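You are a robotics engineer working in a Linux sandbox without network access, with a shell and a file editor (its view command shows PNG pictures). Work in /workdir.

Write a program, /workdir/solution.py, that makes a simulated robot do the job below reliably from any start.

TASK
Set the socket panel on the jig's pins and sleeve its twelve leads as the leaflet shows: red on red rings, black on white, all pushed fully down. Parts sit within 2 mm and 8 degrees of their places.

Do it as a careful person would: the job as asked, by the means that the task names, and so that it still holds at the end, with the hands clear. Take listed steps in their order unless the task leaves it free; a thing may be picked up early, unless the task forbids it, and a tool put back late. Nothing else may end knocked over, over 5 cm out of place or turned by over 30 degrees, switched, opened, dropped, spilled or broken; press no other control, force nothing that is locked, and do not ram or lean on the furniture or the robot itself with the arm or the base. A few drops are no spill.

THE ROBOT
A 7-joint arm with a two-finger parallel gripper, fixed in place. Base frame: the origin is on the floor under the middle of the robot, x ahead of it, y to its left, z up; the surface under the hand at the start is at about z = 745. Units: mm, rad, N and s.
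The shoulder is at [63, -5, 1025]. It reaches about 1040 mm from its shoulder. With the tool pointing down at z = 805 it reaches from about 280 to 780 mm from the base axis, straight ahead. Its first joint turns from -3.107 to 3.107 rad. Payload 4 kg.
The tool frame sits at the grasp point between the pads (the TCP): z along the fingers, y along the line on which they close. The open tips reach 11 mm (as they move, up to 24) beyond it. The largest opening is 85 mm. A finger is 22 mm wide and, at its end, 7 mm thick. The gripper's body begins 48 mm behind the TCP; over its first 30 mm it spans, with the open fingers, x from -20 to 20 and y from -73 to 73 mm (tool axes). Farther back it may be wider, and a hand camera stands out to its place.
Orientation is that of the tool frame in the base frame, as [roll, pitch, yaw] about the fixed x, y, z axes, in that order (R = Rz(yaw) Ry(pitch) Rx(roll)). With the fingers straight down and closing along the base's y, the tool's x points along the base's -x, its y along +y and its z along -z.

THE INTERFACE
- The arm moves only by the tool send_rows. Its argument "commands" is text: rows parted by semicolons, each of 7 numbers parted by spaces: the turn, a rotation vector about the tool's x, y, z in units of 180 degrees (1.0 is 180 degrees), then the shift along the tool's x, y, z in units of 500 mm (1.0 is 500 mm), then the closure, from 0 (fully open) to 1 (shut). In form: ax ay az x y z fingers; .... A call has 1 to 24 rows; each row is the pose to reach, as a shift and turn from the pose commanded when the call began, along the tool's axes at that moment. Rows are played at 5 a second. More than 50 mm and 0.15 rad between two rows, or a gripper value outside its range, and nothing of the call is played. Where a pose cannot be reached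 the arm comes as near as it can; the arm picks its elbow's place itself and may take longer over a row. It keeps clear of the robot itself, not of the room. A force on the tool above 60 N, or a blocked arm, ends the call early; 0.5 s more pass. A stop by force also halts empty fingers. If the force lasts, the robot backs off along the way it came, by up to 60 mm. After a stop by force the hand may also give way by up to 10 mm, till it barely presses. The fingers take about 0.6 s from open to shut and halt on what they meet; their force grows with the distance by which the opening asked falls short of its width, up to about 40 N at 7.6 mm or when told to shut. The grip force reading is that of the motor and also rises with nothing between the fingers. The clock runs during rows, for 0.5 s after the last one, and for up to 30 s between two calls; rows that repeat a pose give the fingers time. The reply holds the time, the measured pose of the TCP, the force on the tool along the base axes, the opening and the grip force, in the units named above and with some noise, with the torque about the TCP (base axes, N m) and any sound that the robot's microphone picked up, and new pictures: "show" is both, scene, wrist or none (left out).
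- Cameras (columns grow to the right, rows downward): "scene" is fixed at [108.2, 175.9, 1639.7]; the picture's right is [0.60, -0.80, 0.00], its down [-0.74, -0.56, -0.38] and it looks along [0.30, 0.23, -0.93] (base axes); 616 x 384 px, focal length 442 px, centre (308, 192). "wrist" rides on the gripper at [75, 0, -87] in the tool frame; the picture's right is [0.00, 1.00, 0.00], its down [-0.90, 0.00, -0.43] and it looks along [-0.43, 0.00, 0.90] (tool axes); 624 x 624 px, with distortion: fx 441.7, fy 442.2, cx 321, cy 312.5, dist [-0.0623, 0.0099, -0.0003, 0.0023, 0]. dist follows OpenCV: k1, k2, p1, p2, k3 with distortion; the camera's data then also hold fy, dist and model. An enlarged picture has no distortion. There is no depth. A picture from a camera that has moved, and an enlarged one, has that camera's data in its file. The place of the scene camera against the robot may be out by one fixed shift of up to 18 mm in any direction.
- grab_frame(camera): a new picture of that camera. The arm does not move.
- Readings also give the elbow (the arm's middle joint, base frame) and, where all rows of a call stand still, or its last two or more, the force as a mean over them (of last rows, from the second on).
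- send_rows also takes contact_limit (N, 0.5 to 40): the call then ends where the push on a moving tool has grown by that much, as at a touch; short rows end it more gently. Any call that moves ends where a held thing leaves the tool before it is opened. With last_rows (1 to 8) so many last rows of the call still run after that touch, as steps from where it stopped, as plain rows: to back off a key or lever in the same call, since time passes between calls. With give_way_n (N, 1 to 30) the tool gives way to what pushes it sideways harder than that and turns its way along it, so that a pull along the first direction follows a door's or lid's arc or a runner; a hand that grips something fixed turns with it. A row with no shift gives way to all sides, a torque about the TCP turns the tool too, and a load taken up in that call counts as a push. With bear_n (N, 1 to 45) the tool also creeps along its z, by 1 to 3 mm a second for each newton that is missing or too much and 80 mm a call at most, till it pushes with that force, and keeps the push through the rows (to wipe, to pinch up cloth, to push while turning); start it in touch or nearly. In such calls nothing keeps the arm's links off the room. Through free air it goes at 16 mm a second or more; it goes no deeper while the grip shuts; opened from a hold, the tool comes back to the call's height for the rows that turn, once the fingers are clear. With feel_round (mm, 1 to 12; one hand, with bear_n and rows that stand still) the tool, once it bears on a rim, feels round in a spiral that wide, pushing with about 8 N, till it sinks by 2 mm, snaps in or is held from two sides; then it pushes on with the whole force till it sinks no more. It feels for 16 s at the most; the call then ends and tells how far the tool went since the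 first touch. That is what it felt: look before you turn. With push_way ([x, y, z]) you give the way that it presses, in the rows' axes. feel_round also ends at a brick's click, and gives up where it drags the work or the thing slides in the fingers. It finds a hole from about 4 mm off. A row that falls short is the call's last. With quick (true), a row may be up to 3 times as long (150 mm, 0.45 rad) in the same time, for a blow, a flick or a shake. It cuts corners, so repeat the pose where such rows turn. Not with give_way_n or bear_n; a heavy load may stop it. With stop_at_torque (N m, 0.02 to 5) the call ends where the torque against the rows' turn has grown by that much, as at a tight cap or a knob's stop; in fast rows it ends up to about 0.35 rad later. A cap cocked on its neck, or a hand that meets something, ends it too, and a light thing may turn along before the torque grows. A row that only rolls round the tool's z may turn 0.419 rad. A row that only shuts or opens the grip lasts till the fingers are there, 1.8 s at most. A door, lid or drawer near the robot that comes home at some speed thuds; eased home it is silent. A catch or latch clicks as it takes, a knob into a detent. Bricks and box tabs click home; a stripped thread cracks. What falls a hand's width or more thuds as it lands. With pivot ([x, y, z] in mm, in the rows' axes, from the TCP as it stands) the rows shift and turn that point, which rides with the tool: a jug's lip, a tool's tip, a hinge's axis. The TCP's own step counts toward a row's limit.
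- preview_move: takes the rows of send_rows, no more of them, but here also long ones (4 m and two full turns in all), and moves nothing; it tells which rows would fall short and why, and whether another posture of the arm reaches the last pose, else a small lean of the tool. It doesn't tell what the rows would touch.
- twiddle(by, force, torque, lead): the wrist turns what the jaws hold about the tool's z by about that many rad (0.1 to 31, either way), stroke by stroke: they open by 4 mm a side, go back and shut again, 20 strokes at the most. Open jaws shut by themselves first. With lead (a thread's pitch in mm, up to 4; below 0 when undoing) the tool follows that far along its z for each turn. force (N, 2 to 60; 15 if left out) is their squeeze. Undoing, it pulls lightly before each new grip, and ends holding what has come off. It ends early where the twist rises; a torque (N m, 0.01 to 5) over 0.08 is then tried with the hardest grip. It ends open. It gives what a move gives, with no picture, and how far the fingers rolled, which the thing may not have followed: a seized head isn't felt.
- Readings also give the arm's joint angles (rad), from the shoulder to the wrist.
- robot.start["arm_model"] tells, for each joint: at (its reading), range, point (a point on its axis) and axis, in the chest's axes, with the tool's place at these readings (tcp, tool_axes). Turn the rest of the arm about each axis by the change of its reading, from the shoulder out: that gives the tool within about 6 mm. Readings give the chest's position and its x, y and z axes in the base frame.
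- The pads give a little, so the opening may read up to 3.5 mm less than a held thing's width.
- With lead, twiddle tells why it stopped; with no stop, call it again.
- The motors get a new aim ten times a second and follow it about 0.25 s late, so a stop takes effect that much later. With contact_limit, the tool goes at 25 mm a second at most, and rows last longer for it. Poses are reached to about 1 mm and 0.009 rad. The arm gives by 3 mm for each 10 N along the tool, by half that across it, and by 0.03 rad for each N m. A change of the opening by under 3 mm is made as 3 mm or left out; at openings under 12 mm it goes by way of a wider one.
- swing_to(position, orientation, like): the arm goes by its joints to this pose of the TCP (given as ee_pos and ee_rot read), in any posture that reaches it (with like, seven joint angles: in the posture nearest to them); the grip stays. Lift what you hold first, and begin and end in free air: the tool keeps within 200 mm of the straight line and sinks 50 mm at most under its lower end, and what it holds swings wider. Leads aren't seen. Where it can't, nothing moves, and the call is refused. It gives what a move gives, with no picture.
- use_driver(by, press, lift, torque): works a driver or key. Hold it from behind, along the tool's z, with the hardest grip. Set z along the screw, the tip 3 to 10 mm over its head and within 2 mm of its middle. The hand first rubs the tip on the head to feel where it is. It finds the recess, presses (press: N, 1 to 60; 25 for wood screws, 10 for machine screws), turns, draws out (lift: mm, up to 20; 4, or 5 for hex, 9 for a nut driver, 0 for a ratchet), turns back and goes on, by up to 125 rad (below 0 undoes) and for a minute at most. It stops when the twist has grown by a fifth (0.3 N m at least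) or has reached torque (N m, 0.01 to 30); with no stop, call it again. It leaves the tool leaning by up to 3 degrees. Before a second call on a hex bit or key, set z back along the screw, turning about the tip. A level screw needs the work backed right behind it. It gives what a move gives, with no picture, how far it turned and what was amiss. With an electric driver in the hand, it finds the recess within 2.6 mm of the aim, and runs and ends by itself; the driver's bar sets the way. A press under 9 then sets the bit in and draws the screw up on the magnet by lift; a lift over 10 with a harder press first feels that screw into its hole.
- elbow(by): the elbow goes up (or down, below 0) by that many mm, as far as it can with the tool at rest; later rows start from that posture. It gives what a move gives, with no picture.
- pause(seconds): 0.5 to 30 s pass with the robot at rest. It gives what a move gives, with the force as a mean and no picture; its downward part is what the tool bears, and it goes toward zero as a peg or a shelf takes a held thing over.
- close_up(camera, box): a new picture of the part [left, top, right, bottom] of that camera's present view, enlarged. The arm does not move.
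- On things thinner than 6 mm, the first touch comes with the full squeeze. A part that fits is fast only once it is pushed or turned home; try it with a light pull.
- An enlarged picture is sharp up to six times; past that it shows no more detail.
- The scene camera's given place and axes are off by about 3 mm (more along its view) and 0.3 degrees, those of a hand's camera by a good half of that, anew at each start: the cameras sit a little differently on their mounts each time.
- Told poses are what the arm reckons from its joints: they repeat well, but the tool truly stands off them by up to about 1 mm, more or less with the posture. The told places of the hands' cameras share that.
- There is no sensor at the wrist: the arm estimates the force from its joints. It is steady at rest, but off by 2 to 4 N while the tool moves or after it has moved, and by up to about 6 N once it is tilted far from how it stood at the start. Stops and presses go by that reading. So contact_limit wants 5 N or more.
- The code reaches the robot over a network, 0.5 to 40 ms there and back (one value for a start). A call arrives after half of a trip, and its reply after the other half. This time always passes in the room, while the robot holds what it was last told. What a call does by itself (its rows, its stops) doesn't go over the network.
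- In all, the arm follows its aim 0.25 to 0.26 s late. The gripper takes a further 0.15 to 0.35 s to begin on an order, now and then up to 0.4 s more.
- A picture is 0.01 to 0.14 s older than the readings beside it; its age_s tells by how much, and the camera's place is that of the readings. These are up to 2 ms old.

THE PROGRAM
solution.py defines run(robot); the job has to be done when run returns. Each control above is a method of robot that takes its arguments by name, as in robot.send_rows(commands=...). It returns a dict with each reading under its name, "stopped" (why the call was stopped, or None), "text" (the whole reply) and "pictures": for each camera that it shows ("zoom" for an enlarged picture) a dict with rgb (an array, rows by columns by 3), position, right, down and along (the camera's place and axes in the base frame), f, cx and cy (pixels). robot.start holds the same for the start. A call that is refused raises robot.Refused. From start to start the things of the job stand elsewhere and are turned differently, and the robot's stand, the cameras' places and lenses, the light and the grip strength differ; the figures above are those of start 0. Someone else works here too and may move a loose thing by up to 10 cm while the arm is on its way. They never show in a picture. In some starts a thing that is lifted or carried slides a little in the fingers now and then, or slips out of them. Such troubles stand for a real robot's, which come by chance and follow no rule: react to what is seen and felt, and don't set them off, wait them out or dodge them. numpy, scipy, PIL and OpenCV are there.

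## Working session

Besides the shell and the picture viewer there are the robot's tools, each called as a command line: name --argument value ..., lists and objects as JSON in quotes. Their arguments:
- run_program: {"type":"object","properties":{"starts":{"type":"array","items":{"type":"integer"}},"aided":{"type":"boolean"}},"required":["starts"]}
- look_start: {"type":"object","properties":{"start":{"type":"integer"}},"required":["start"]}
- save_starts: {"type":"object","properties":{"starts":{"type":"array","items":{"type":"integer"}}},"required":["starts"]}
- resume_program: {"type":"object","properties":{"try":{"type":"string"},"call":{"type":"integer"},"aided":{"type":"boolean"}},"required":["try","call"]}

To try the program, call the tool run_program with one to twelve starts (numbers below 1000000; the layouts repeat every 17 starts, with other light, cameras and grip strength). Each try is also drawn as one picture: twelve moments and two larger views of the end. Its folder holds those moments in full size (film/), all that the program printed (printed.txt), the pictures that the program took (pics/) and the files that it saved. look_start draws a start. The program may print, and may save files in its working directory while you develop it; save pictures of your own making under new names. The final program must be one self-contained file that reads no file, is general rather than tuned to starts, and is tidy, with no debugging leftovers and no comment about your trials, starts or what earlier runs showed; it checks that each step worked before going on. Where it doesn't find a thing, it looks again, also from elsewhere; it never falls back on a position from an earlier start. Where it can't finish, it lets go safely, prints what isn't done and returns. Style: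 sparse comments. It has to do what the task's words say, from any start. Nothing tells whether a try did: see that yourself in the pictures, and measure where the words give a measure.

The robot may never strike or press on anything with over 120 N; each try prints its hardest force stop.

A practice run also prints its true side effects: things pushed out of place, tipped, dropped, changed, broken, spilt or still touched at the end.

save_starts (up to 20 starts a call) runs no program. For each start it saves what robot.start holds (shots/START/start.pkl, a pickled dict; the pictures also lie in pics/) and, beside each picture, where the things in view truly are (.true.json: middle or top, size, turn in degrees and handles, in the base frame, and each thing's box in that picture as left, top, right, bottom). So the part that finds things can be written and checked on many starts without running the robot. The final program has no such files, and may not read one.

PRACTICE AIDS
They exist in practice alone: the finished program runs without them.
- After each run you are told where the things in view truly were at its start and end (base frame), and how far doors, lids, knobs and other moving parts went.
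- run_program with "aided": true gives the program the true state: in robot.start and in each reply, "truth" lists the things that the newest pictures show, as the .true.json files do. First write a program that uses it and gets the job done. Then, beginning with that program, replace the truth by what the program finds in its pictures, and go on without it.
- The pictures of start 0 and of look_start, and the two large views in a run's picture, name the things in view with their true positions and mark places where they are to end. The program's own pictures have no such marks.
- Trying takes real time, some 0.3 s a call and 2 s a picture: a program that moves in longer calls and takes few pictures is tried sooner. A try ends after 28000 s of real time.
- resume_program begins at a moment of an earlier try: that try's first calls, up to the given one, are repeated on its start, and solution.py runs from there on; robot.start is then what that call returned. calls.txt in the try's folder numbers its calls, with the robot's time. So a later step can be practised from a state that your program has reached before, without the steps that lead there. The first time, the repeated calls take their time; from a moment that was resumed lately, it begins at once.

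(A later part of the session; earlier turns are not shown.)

```bash
cd /workdir; cat > lib0.py <<'EOF'
import numpy as np, cv2, pickle
from scipy.spatial.transform import Rotation as Rot
def R_of(r): return Rot.from_euler('xyz', r['ee_rot']).as_matrix()
def down(yaw, tilt=0.0):
    # tool x along heading yaw
    x=np.array([np.cos(yaw),np.sin(yaw),0.]); z=np.array([0,0,-1.]); y=np.cross(z,x)
    return np.c_[x,y,z]@Rot.from_rotvec([0,tilt,0]).as_matrix()
EOF
cat > solution.py <<'EOF'
import numpy as np, cv2, pickle
from scipy.spatial.transform import Rotation as Rot
def down(yaw, tilt=0.0):
    x=np.array([np.cos(yaw),np.sin(yaw),0.]); z=np.array([0,0,-1.]); y=np.cross(z,x)
    return np.c_[x,y,z]@Rot.from_rotvec([0,tilt,0]).as_matrix()
def run(robot):
    print([k for k in dir(robot) if not k.startswith('_')])
    def sw(p,R):
        r=robot.swing_to(position=[float(v) for v in p],orientation=[float(v) for v in Rot.from_matrix(R).as_euler('xyz')])
        print(r['text']); return r
    r=robot.close_up(camera='scene',box=[170,0,400,140]); print(r['text'])
    print({k:v for k,v in r['pictures']['zoom'].items() if k!='rgb'}, r['pictures']['zoom']['rgb'].shape)
    # leaflet
    sw([400,400,1000],down(np.radians(225),np.radians(-25)))
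    r=robot.grab_frame(camera='wrist'); print(r['text'])
    sw([400,400,1000],down(np.radians(225),np.radians(-45)))
    r=robot.grab_frame(camera='wrist')
    for b in ([0,0,312,312],[312,0,624,312],[156,156,468,468]):
        r=robot.close_up(camera='wrist',box=b)
    print({k:v for k,v in r['pictures']['zoom'].items() if k!='rgb'}, r['pictures']['zoom']['rgb'].shape)
    sw([410,340,850],down(np.radians(225)))
    r=robot.grab_frame(camera='wrist')
    for b in ([100,100,312,312],[312,100,524,312]):
        r=robot.close_up(camera='wrist',box=b)
    sw([470,400,850],down(np.radians(225)))
    r=robot.grab_frame(camera='wrist')
    r=robot.send_rows(commands='0 0 0 0 0 0 0.9',show='wrist'); print(r['text'])
    r=robot.send_rows(commands='0 0 0 0 0 0 1',show='wrist'); print(r['text'])
    print(r.keys())
EOF
```

```text
(no output)
```

run_program --starts '[0]'

```text
start 0: the program ran to its end; ended at 14 s after 16 calls; force stops 0; side effects: none; picture: runs/003_start0/film.png
truly, at the start (base frame, mm): twelve-up socket panel middle [390.0, 318.0, 763.0], turned -44.0 degrees; long black sleeve middle [447.0, 572.0, 749.0], turned 55.0 degrees; long black sleeve middle [442.0, 500.0, 748.0], turned 141.0 degrees; long black sleeve middle [586.0, 421.0, 749.0], turned -177.0 degrees; long black sleeve middle [530.0, 227.0, 749.0], turned -176.0 degrees; long black sleeve middle [297.0, 412.0, 749.0], turned 163.0 degrees; long black sleeve middle [235.0, 464.0, 749.0], turned 23.0 degrees; long black sleeve middle [527.0, 492.0, 749.0], turned 68.0 degrees; long black sleeve middle [519.0, 330.0, 761.0], turned -120.0 degrees; long red sleeve middle [458.0, 494.0, 748.0], turned 78.0 degrees; long red sleeve middle [624.0, 281.0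, 748.0], turned -48.0 degrees; long red sleeve middle [465.0, 180.0, 749.0], turned -177.0 degrees; long red sleeve middle [452.0, 338.0, 749.0], turned 109.0 degrees; leaflet middle [602.0, 598.0, 878.0], turned -45.0 degrees
truly, at the end (base frame, mm): twelve-up socket panel middle [390.0, 318.0, 763.0], turned -44.0 degrees; long black sleeve middle [447.0, 572.0, 749.0], turned 55.0 degrees; long black sleeve middle [442.0, 500.0, 748.0], turned 141.0 degrees; long black sleeve middle [586.0, 421.0, 749.0], turned -177.0 degrees; long black sleeve middle [530.0, 227.0, 749.0], turned -176.0 degrees; long black sleeve middle [297.0, 412.0, 749.0], turned 163.0 degrees; long black sleeve middle [235.0, 464.0, 749.0], turned 23.0 degrees; long black sleeve middle [519.0, 330.0, 761.0], turned -120.0 degrees; long red sleeve middle [458.0, 494.0, 748.0], turned 78.0 degrees; long red sleeve middle [465.0, 180.0, 749.0], turned -177.0 degrees; long red sleeve middle [452.0, 338.0, 749.0], turned 109.0 degrees; leaflet middle [602.0, 598.0, 878.0], turned -45.0 degrees
]
chest position: [-0.0, -0.1, 1024.8]
chest axes: [[1.0, 0.0, 0.0], [0.0, 1.0, 0.0], [0.0, 0.0, 1.0]]
taken
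time: 6.1
ee_pos: [400.1, 399.9, 999.8]
ee_rot: [-3.136, 0.782, -2.353]
force: [2.7, 0.2, -0.3]
moment: [0.1, 0.15, 0.27]
width: 85.1
grip_force: 0.1
joint angles: [0.225, 0.305, -0.855, 2.121, 1.545, 0.356, 1.574]
elbow: [179.8, 20.0, 1428.1]
chest position: [-0.0, -0.1, 1024.8]
chest axes: [[1.0, 0.0, 0.0], [0.0, 1.0, 0.0], [0.0, 0.0, 1.0]]
{'position': array([ 318.8,  319.3, 1009.7]), 'right': array([-0.7064,  0.7078, -0.0036]), 'down': array([0.2369, 0.2412, 0.9411]), 'along': array([ 0.667 ,  0.6639, -0.3381]), 'f': 868.5, 'cx': 331.2, 'cy': 312.8, 'age_s': 0.03} (624, 624, 3)
time: 9.8
ee_pos: [410.2, 340.0, 850.0]
ee_rot: [-3.14, 0.002, -2.356]
force: [0.7, 1.1, 0.1]
moment: [-0.19, 0.09, 0.02]
width: 85.1
grip_force: 0.0
joint angles: [0.222, 0.867, -0.972, 1.623, 0.794, 1.089, 2.506]
elbow: [371.0, 61.9, 1301.2]
chest position: [-0.0, -0.1, 1024.8]
chest axes: [[1.0, 0.0, 0.0], [0.0, 1.0, 0.0], [0.0, 0.0, 1.0]]
time: 11.5
ee_pos: [470.3, 400.2, 849.4]
ee_rot: [3.142, -0.002, -2.356]
force: [1.6, -1.6, -0.3]
moment: [0.09, 0.12, 0.01]
width: 85.1
grip_force: 0.1
joint angles: [0.346, 1.002, -0.934, 1.274, 0.796, 1.244, 2.634]
elbow: [393.8, 112.1, 1256.0]
chest position: [-0.0, -0.1, 1024.8]
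chest axes: [[1.0, 0.0, 0.0], [0.0, 1.0, 0.0], [0.0, 0.0, 1.0]]
time: 13.1
ee_pos: [470.1, 400.2, 850.0]
ee_rot: [3.142, -0.002, -2.356]
force: [1.4, -1.2, -0.6]
mean force: [1.47, -1.22, -0.59]
moment: [0.08, 0.14, -0.02]
width: 7.9
grip_force: 0.0
joint angles: [0.346, 1.0, -0.934, 1.276, 0.796, 1.244, 2.632]
elbow: [393.0, 111.9, 1255.9]
joints allow a turn about the tool's z of: [6.283, -0.524]
chest position: [-0.0, -0.1, 1024.8]
chest axes: [[1.0, 0.0, 0.0], [0.0, 1.0, 0.0], [0.0, 0.0, 1.0]]
time: 14.2
ee_pos: [470.1, 400.2, 850.0]
ee_rot: [3.142, -0.002, -2.356]
force: [1.4, -1.2, -0.4]
mean force: [1.44, -1.15, -0.58]
moment: [0.08, 0.14, -0.02]
width: 0.0
grip_force: 31.3
joint angles: [0.346, 1.0, -0.934, 1.276, 0.796, 1.244, 2.632]
elbow: [393.0, 111.9, 1255.9]
joints allow a turn about the tool's z of: [6.283, -0.524]
chest position: [-0.0, -0.1, 1024.8]
chest axes: [[1.0, 0.0, 0.0], [0.0, 1.0, 0.0], [0.0, 0.0, 1.0]]
dict_keys(['stopped', 'text', 'time', 'ee_pos', 'ee_rot', 'force', 'mean force', 'moment', 'width', 'grip_force', 'joint angles', 'elbow', "joints allow a turn about the tool's z of", 'chest position', 'chest axes', 'pictures'])
```

View /workdir/runs/002_start1/pics/000_scene.png

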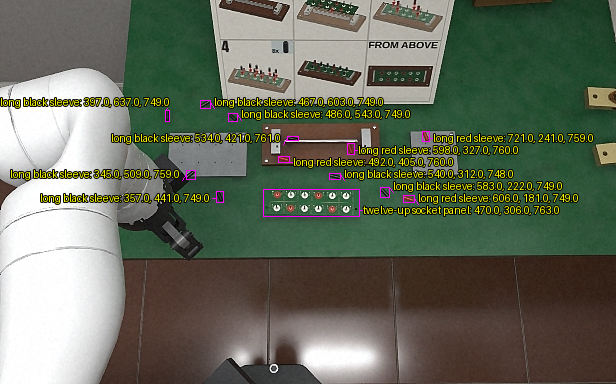

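```bash
cd /workdir; ls -R runs/003_start0; cat runs/003_start0/calls.txt; head -30 runs/003_start0/printed.txt
```

```text
runs/003_start0:
calls.txt
film
film.png
pics
printed.txt
solution.py

runs/003_start0/film:
00_0s.png
01_0s.png
02_6s.png
03_6s.png
04_6s.png
05_6s.png
06_12s.png
07_12s.png
08_12s.png
09_12s.png
10_14s.png
11_14s.png

runs/003_start0/pics:
000_scene.json
000_scene.png
000_wrist.json
000_wrist.png
001_zoom.json
001_zoom.png
003_wrist.json
003_wrist.png
006_wrist.json
006_wrist.png
007_zoom.json
007_zoom.png
008_zoom.json
008_zoom.png
009_zoom.json
009_zoom.png
011_wrist.json
011_wrist.png
012_zoom.json
012_zoom.png
013_zoom.json
013_zoom.png
016_wrist.json
016_wrist.png
017_wrist.json
017_wrist.png
018_wrist.json
018_wrist.png
1 0.1 s close_up
2 2.9 s swing_to
3 3.0 s grab_frame
4 6.1 s swing_to
5 6.2 s grab_frame
6 6.2 s close_up
7 6.2 s close_up
8 6.3 s close_up
9 9.8 s swing_to
10 9.8 s grab_frame
11 9.9 s close_up
12 9.9 s close_up
13 11.5 s swing_to
14 11.6 s grab_frame
15 13.1 s send_rows
16 14.2 s send_rows
['Refused', 'start']
2.68 times; it has an f, cx and cy of its own
{'position': array([ 108.2,  175.9, 1639.7]), 'right': array([ 0.6004, -0.7997,  0.    ]), 'down': array([-0.7412, -0.5564, -0.3755]), 'along': array([ 0.3003,  0.2254, -0.9268]), 'f': 1183.7, 'cx': 369.6, 'cy': 514.2, 'age_s': 0.022} (384, 616, 3)
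time: 2.9
ee_pos: [399.8, 400.3, 1000.2]
ee_rot: [3.14, 0.438, -2.361]
force: [2.2, -0.9, -2.3]
moment: [0.19, 0.02, -0.03]
width: 85.1
grip_force: 0.1
joint angles: [0.159, 0.489, -1.065, 1.754, 0.778, 0.827, 2.389]
elbow: [251.0, 21.8, 1398.8]
chest position: [-0.0, -0.1, 1024.8]
chest axes: [[1.0, 0.0, 0.0], [0.0, 1.0, 0.0], [0.0, 0.0, 1.0]]
taken
time: 6.1
ee_pos: [400.1, 399.9, 999.8]
ee_rot: [-3.136, 0.782, -2.353]
force: [2.7, 0.2, -0.3]
moment: [0.1, 0.15, 0.27]
width: 85.1
grip_force: 0.1
joint angles: [0.225, 0.305, -0.855, 2.121, 1.545, 0.356, 1.574]
elbow: [179.8, 20.0, 1428.1]
chest position: [-0.0, -0.1, 1024.8]
chest axes: [[1.0, 0.0, 0.0], [0.0, 1.0, 0.0], [0.0, 0.0, 1.0]]
{'position': array([ 318.8,  319.3, 1009.7]), 'right': array([-0.7064,  0.7078, -0.0036]), 'down': array([0.2369, 0.2412, 0.9411]), 'along': array([ 0.667 ,  0.6639, -0.3381]), 'f': 868.5, 'cx': 331.2, 'cy': 312.8, 'age_s': 0.03} (624, 624, 3)
time: 9.8
ee_pos: [410.2, 340.0, 850.0]
ee_rot: [-3.14, 0.002, -2.356]
```

View /workdir/runs/003_start0/film.png

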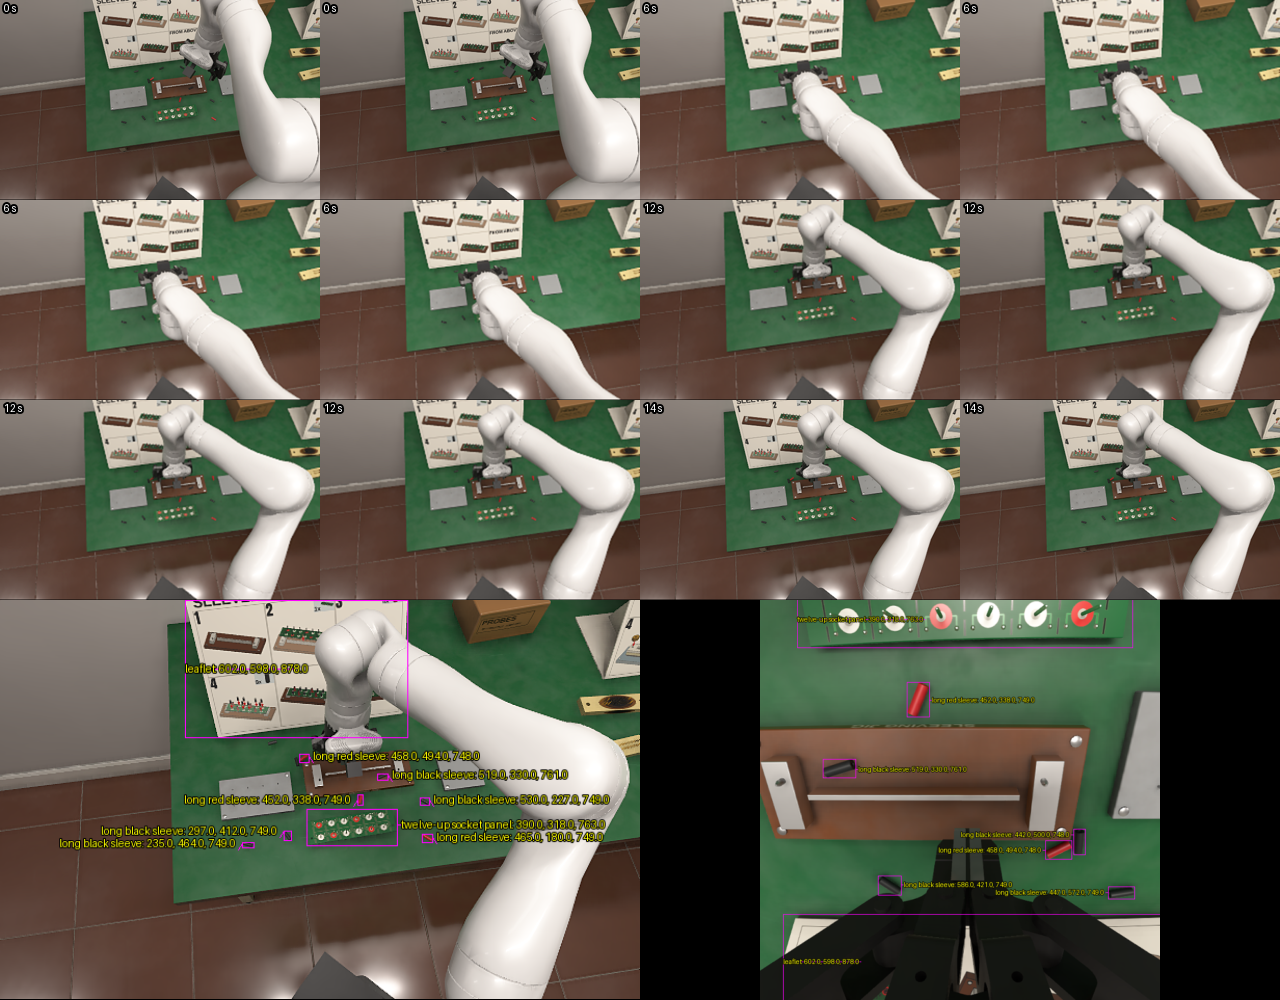

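```bash
cd /workdir; cat > mont.py <<'EOF'
import sys,cv2,numpy as np
def mont(ims,n):
    h=max(i.shape[0] for i in ims); w=max(i.shape[1] for i in ims)
    ims=[cv2.copyMakeBorder(i,0,h-i.shape[0],0,w-i.shape[1],cv2.BORDER_CONSTANT) for i in ims]
    while len(ims)%n: ims.append(np.zeros_like(ims[0]))
    return np.vstack([np.hstack(ims[i:i+n]) for i in range(0,len(ims),n)])
if __name__=='__main__':
    out,n,sc=sys.argv[1],int(sys.argv[2]),float(sys.argv[3])
    ims=[]
    for f in sys.argv[4:]:
        m=cv2.imread(f)
        if sc!=1: m=cv2.resize(m,None,fx=sc,fy=sc,interpolation=cv2.INTER_AREA if sc<1 else cv2.INTER_CUBIC)
        cv2.putText(m,f.split('/')[-1][:-4],(3,14),0,0.5,(0,255,255),1); ims.append(m)
    cv2.imwrite(out,mont(ims,n))
EOF
P=runs/003_start0/pics; python3 mont.py v/a.png 3 1 $P/006_wrist.png $P/009_zoom.png $P/011_wrist.png $P/012_zoom.png $P/013_zoom.png $P/017_wrist.png
```

```text
(no output)
```

View /workdir/v/a.png

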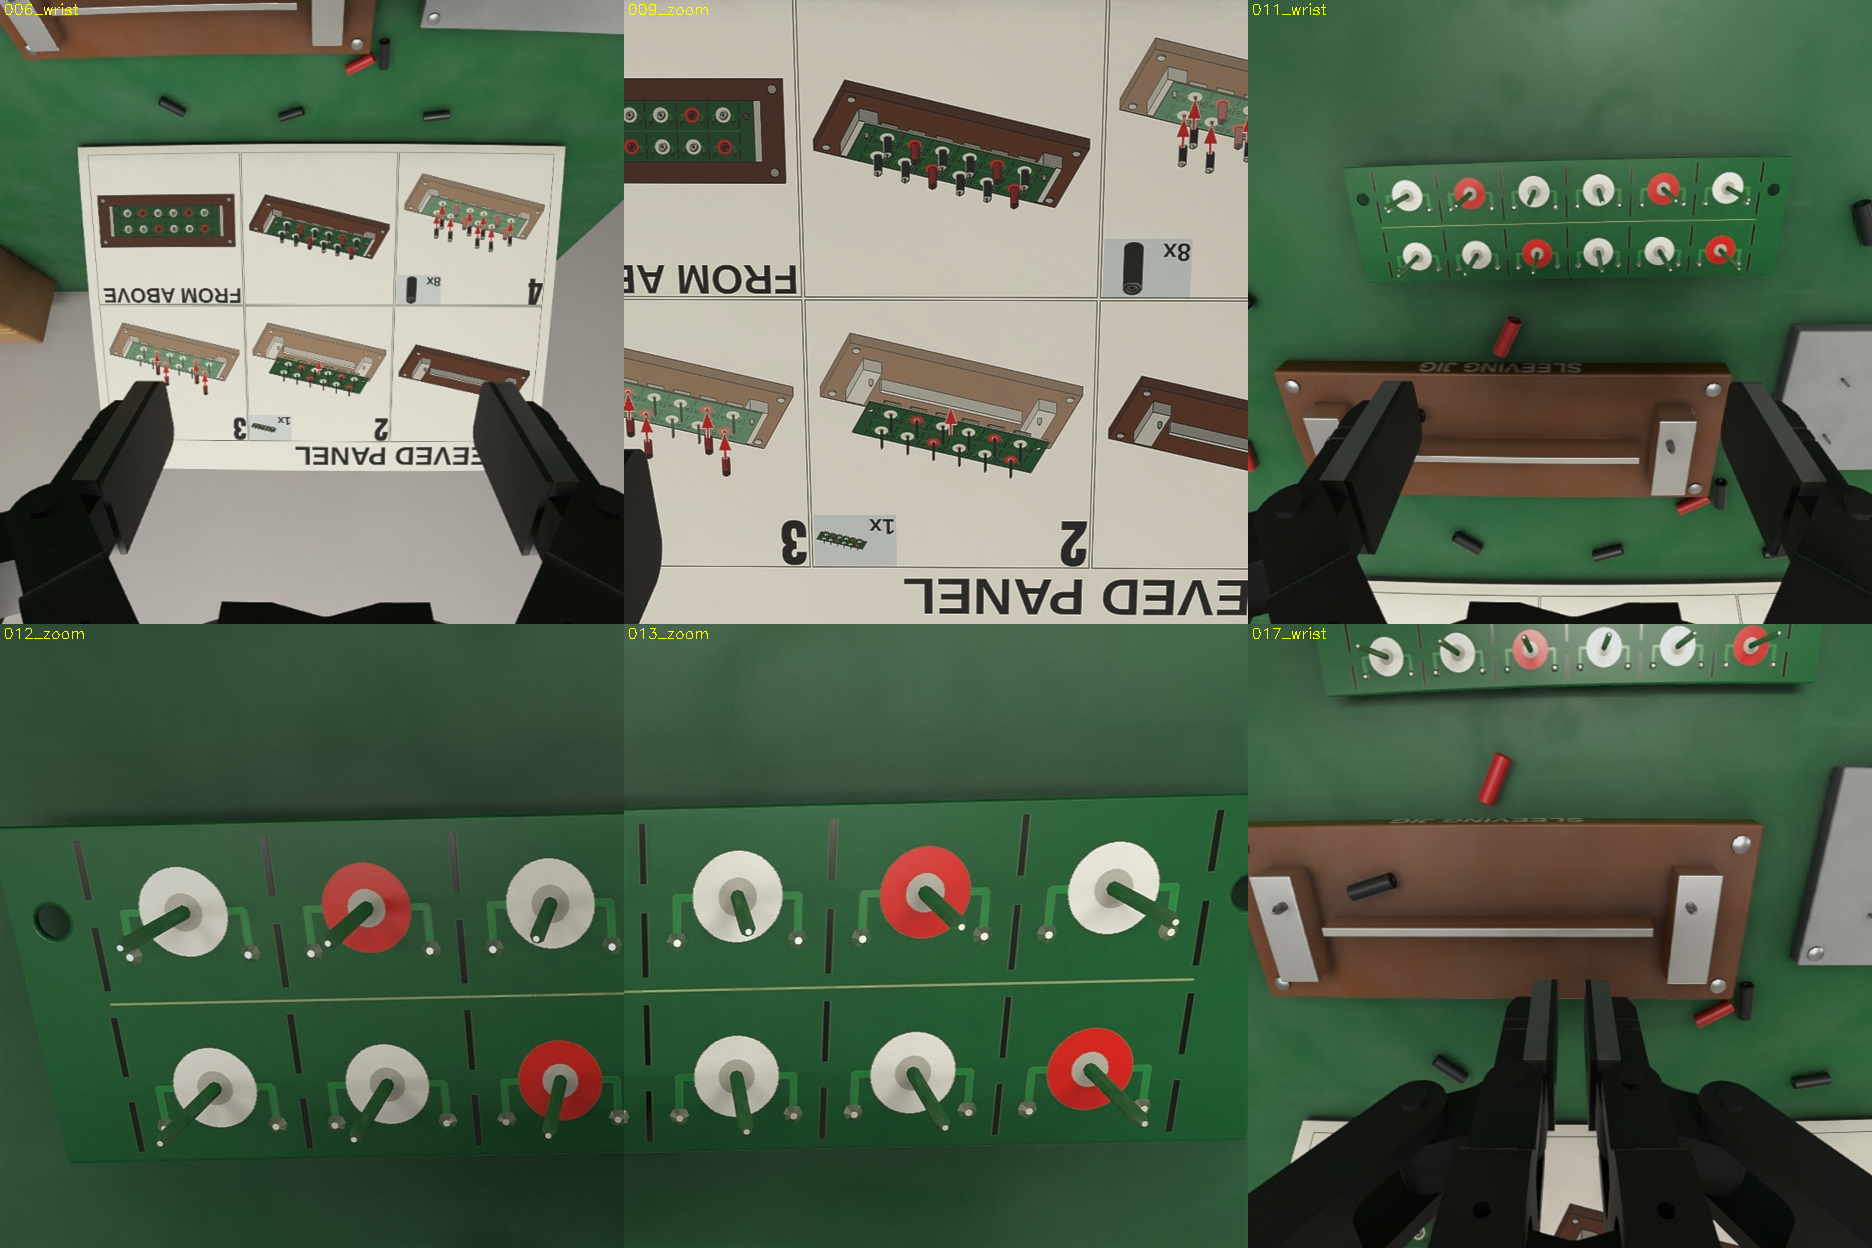

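```bash
cd /workdir; mkdir -p exp; cat > exp/base.py <<'EOF'
import numpy as np, cv2, pickle
from scipy.spatial.transform import Rotation as Rot
rad=np.radians
def down(yaw, tilt=0.0):
    x=np.array([np.cos(yaw),np.sin(yaw),0.]); z=np.array([0,0,-1.]); y=np.cross(z,x)
    return np.c_[x,y,z]@Rot.from_rotvec([0,tilt,0]).as_matrix()
class A:
    def __init__(s,robot):
        s.robot=robot; s.take(robot.start); s.g=0.; s.log=[]
    def take(s,r):
        if 'ee_pos' in r:
            s.r=r; s.p=np.array(r['ee_pos']); s.R=Rot.from_euler('xyz',r['ee_rot']).as_matrix()
        return r
    def say(s,t=''):
        r=s.r; print(t,r['time'],r['ee_pos'],r['ee_rot'],'F',r['force'],'w',r['width'],r['grip_force'],r['stopped'])
    def sw(s,p,R,**k):
        return s.take(s.robot.swing_to(position=[float(v) for v in p],orientation=[float(v) for v in Rot.from_matrix(R).as_euler('xyz')],**k))
    def go(s,p=None,R=None,g=None,step=40,hold=0,**k):
        p=s.p if p is None else np.array(p,float); R=s.R if R is None else R
        if g is not None: s.g=g
        d=s.R.T@(p-s.p); w=Rot.from_matrix(s.R.T@R).as_rotvec()
        n=max(1,int(np.ceil(np.linalg.norm(d)/step)),int(np.ceil(np.linalg.norm(w)/0.14)))
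        rows=[np.r_[w*min(1,(i+1)/n)/np.pi,d*min(1,(i+1)/n)/500,s.g] for i in range(n+hold)]
        return s.take(s.robot.send_rows(commands='; '.join(' '.join('%.6f'%v for v in r) for r in rows),**k))
    def pic(s,name=''):
        q=s.robot.grab_frame(camera='wrist')['pictures']['wrist']; s.log.append((name,q,s.p,s.R,s.r['width'])); return q
    def zoom(s,box,name='',camera='wrist'):
        q=s.robot.close_up(camera=camera,box=[int(v) for v in box])['pictures']['zoom']; s.log.append((name,q,s.p,s.R,s.r['width'])); return q
    def cam(s):
        C=s.p+s.R@np.array([75,0,-87.]); M=s.R@np.array([[0,1,0],[-0.9035,0,-0.4286],[-0.4286,0,0.9035]]).T
        return C,M
    def zoom_at(s,P,half,name=''):
        C,M=s.cam(); v=M.T@(np.array(P)-C); u=np.array([321,312.5])+442*v[:2]/v[2]
        u=np.clip(u,half,624-half)
        return s.zoom([u[0]-half,u[1]-half,u[0]+half,u[1]+half],name)
    def view(s,P,dist,yaw,tilt,off=0.):
        R=down(yaw,tilt); ax=R@Rot.from_rotvec([0,off,0]).as_matrix()@np.array([-0.4286,0,0.9035])
        p=np.array(P)-ax*dist-R@np.array([75,0,-87.])
        s.go(p,R); return p
    def save(s): pickle.dump(s.log,open('log.pkl','wb'))
EOF
cat > exp/e1.py <<'EOF'
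def run(robot):
    a=A(robot)
    Y=rad(225)
    a.sw([420,340,900],down(Y))
    # sleeve end on: black sleeve at 297,412, axis 73 deg
    S=[297,412,748.5]
    a.view(S,170,rad(253),rad(-35),off=rad(10)); a.say(); a.zoom_at(S,52,'sleeve end')
    S=[452,338,748.5]
    a.view(S,170,rad(199),rad(-35),off=rad(10)); a.say(); a.zoom_at(S,52,'red end')
    a.view(S,170,rad(199),rad(20),off=rad(10)); a.say(); a.zoom_at(S,52,'red top')
    P=[390,318,760]
    a.view(P,200,Y,rad(-45),off=rad(10)); a.say(); a.pic('panel side'); a.zoom_at(P,60,'panel side'); a.zoom_at([445,262,760],80,'panel side')
    a.view(P,260,Y,rad(25),off=rad(0)); a.say(); a.pic('panel top'); a.zoom_at(P,170,'panel top')
    J=[480,400,770]
    a.view(J,220,Y,rad(-35),off=rad(10)); a.say(); a.pic('jig side'); a.zoom_at([540,340,775],70,'jig side');a.zoom_at([420,455,775],70,'jig side')
    a.view(J,260,Y,rad(25),off=rad(0)); a.say(); a.pic('jig top'); a.zoom_at(J,200,'jig top');a.zoom_at([540,340,775],60,'jig top');a.zoom_at([420,455,775],60,'jig top')
    G=[640,215,757]
    a.view(G,220,Y,rad(-30),off=rad(10)); a.say(); a.pic('plate side'); a.zoom_at(G,100,'plate side')
    a.view(G,220,Y,rad(10),off=rad(10)); a.say(); a.zoom_at(G,120,'plate top')
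    a.go([420,400,950],down(Y))
    G=[310,520,757]
    a.view(G,220,Y,rad(-30),off=rad(10)); a.say(); a.zoom_at(G,160,'plate2 side')
    a.view(G,260,Y,rad(25),off=rad(0)); a.say(); a.zoom_at(G,160,'plate2 top')
    a.save()
EOF
cat exp/base.py exp/e1.py > solution.py
```

```text
(no output)
```

run_program --starts '[0]'

```text
start 0: the program ran to its end; ended at 33 s after 33 calls; force stops 0; side effects: none; picture: runs/004_start0/film.png
truly, at the start (base frame, mm): twelve-up socket panel middle [390.0, 318.0, 763.0], turned -44.0 degrees; long black sleeve middle [447.0, 572.0, 749.0], turned 55.0 degrees; long black sleeve middle [442.0, 500.0, 748.0], turned 141.0 degrees; long black sleeve middle [586.0, 421.0, 749.0], turned -177.0 degrees; long black sleeve middle [530.0, 227.0, 749.0], turned -176.0 degrees; long black sleeve middle [297.0, 412.0, 749.0], turned 163.0 degrees; long black sleeve middle [235.0, 464.0, 749.0], turned 23.0 degrees; long black sleeve middle [527.0, 492.0, 749.0], turned 68.0 degrees; long black sleeve middle [519.0, 330.0, 761.0], turned -120.0 degrees; long red sleeve middle [458.0, 494.0, 748.0], turned 78.0 degrees; long red sleeve middle [624.0, 281.0, 748.0], turned -48.0 degrees; long red sleeve middle [465.0, 180.0, 749.0], turned -177.0 degrees; long red sleeve middle [452.0, 338.0, 749.0], turned 109.0 degrees; leaflet middle [602.0, 598.0, 878.0], turned -45.0 degrees
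truly, at the end (base frame, mm): twelve-up socket panel middle [390.0, 318.0, 763.0], turned -44.0 degrees; long black sleeve middle [447.0, 572.0, 749.0], turned 55.0 degrees; long black sleeve middle [530.0, 227.0, 749.0], turned -176.0 degrees; long black sleeve middle [297.0, 412.0, 749.0], turned 163.0 degrees; long black sleeve middle [235.0, 464.0, 749.0], turned 23.0 degrees; long black sleeve middle [519.0, 330.0, 761.0], turned -120.0 degrees; long red sleeve middle [465.0, 180.0, 749.0], turned -177.0 degrees; leaflet middle [602.0, 598.0, 878.0], turned -45.0 degrees
 5.6 [290.9, 393.3, 829.1] [-3.136, 0.608, -1.862] F [3.8, -0.5, -1.1] w 85.1 0.0 None
 7.6 [433.0, 331.6, 827.6] [3.133, 0.606, -2.82] F [-1.5, -1.0, -1.1] w 85.1 0.1 None
 10.1 [503.7, 356.1, 810.6] [3.138, -0.346, -2.805] F [0.6, 1.1, 0.4] w 85.1 0.0 None
 13.2 [365.0, 284.8, 846.7] [3.117, 0.661, -2.415] F [2.9, -1.2, -1.4] w 85.1 0.1 None
 16.1 [410.2, 338.0, 909.5] [3.138, -0.433, -2.356] F [0.0, 0.3, 0.9] w 85.1 0.1 None
 18.8 [438.9, 359.6, 883.0] [-3.135, 0.611, -2.347] F [1.6, -1.9, 0.0] w 85.1 0.1 None
 21.9 [495.3, 415.2, 915.1] [3.135, -0.345, -2.354] F [0.1, -0.2, -0.5] w 85.1 0.1 None
 24.7 [605.6, 180.4, 875.2] [-3.138, 0.525, -2.356] F [1.0, 0.2, -0.3] w 85.1 0.1 None
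 26.9 [656.3, 231.3, 876.6] [-3.14, -0.054, -2.355] F [0.0, -0.4, -0.6] w 85.1 0.3 None
 30.6 [275.5, 486.0, 875.0] [3.134, 0.529, -2.362] F [1.2, -0.5, -1.1] w 85.1 0.1 None
 33.1 [328.3, 537.7, 904.9] [3.138, -0.382, -2.353] F [-0.7, 0.6, 0.4] w 85.1 0.0 None
```

```bash
cd /workdir; ls runs/004_start0 runs/004_start0/pics; P=runs/004_start0/pics; F=($(ls $P/*.png | grep -v 000_)); python3 mont.py v/a.png 3 1 ${F[@]:0:6};  python3 mont.py v/b.png 3 1 ${F[@]:7:6}; python3 mont.py v/c.png 3 1 ${F[@]:13:7}
```

```text
runs/004_start0:
calls.txt
film
film.png
log.pkl
pics
printed.txt
solution.py

runs/004_start0/pics:
000_scene.json
000_scene.png
000_wrist.json
000_wrist.png
004_zoom.json
004_zoom.png
006_zoom.json
006_zoom.png
008_zoom.json
008_zoom.png
011_wrist.json
011_wrist.png
012_zoom.json
012_zoom.png
013_zoom.json
013_zoom.png
015_wrist.json
015_wrist.png
016_zoom.json
016_zoom.png
019_wrist.json
019_wrist.png
020_zoom.json
020_zoom.png
021_zoom.json
021_zoom.png
023_wrist.json
023_wrist.png
024_zoom.json
024_zoom.png
025_zoom.json
025_zoom.png
026_zoom.json
026_zoom.png
029_wrist.json
029_wrist.png
030_zoom.json
030_zoom.png
032_zoom.json
032_zoom.png
036_zoom.json
036_zoom.png
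038_zoom.json
038_zoom.png
```

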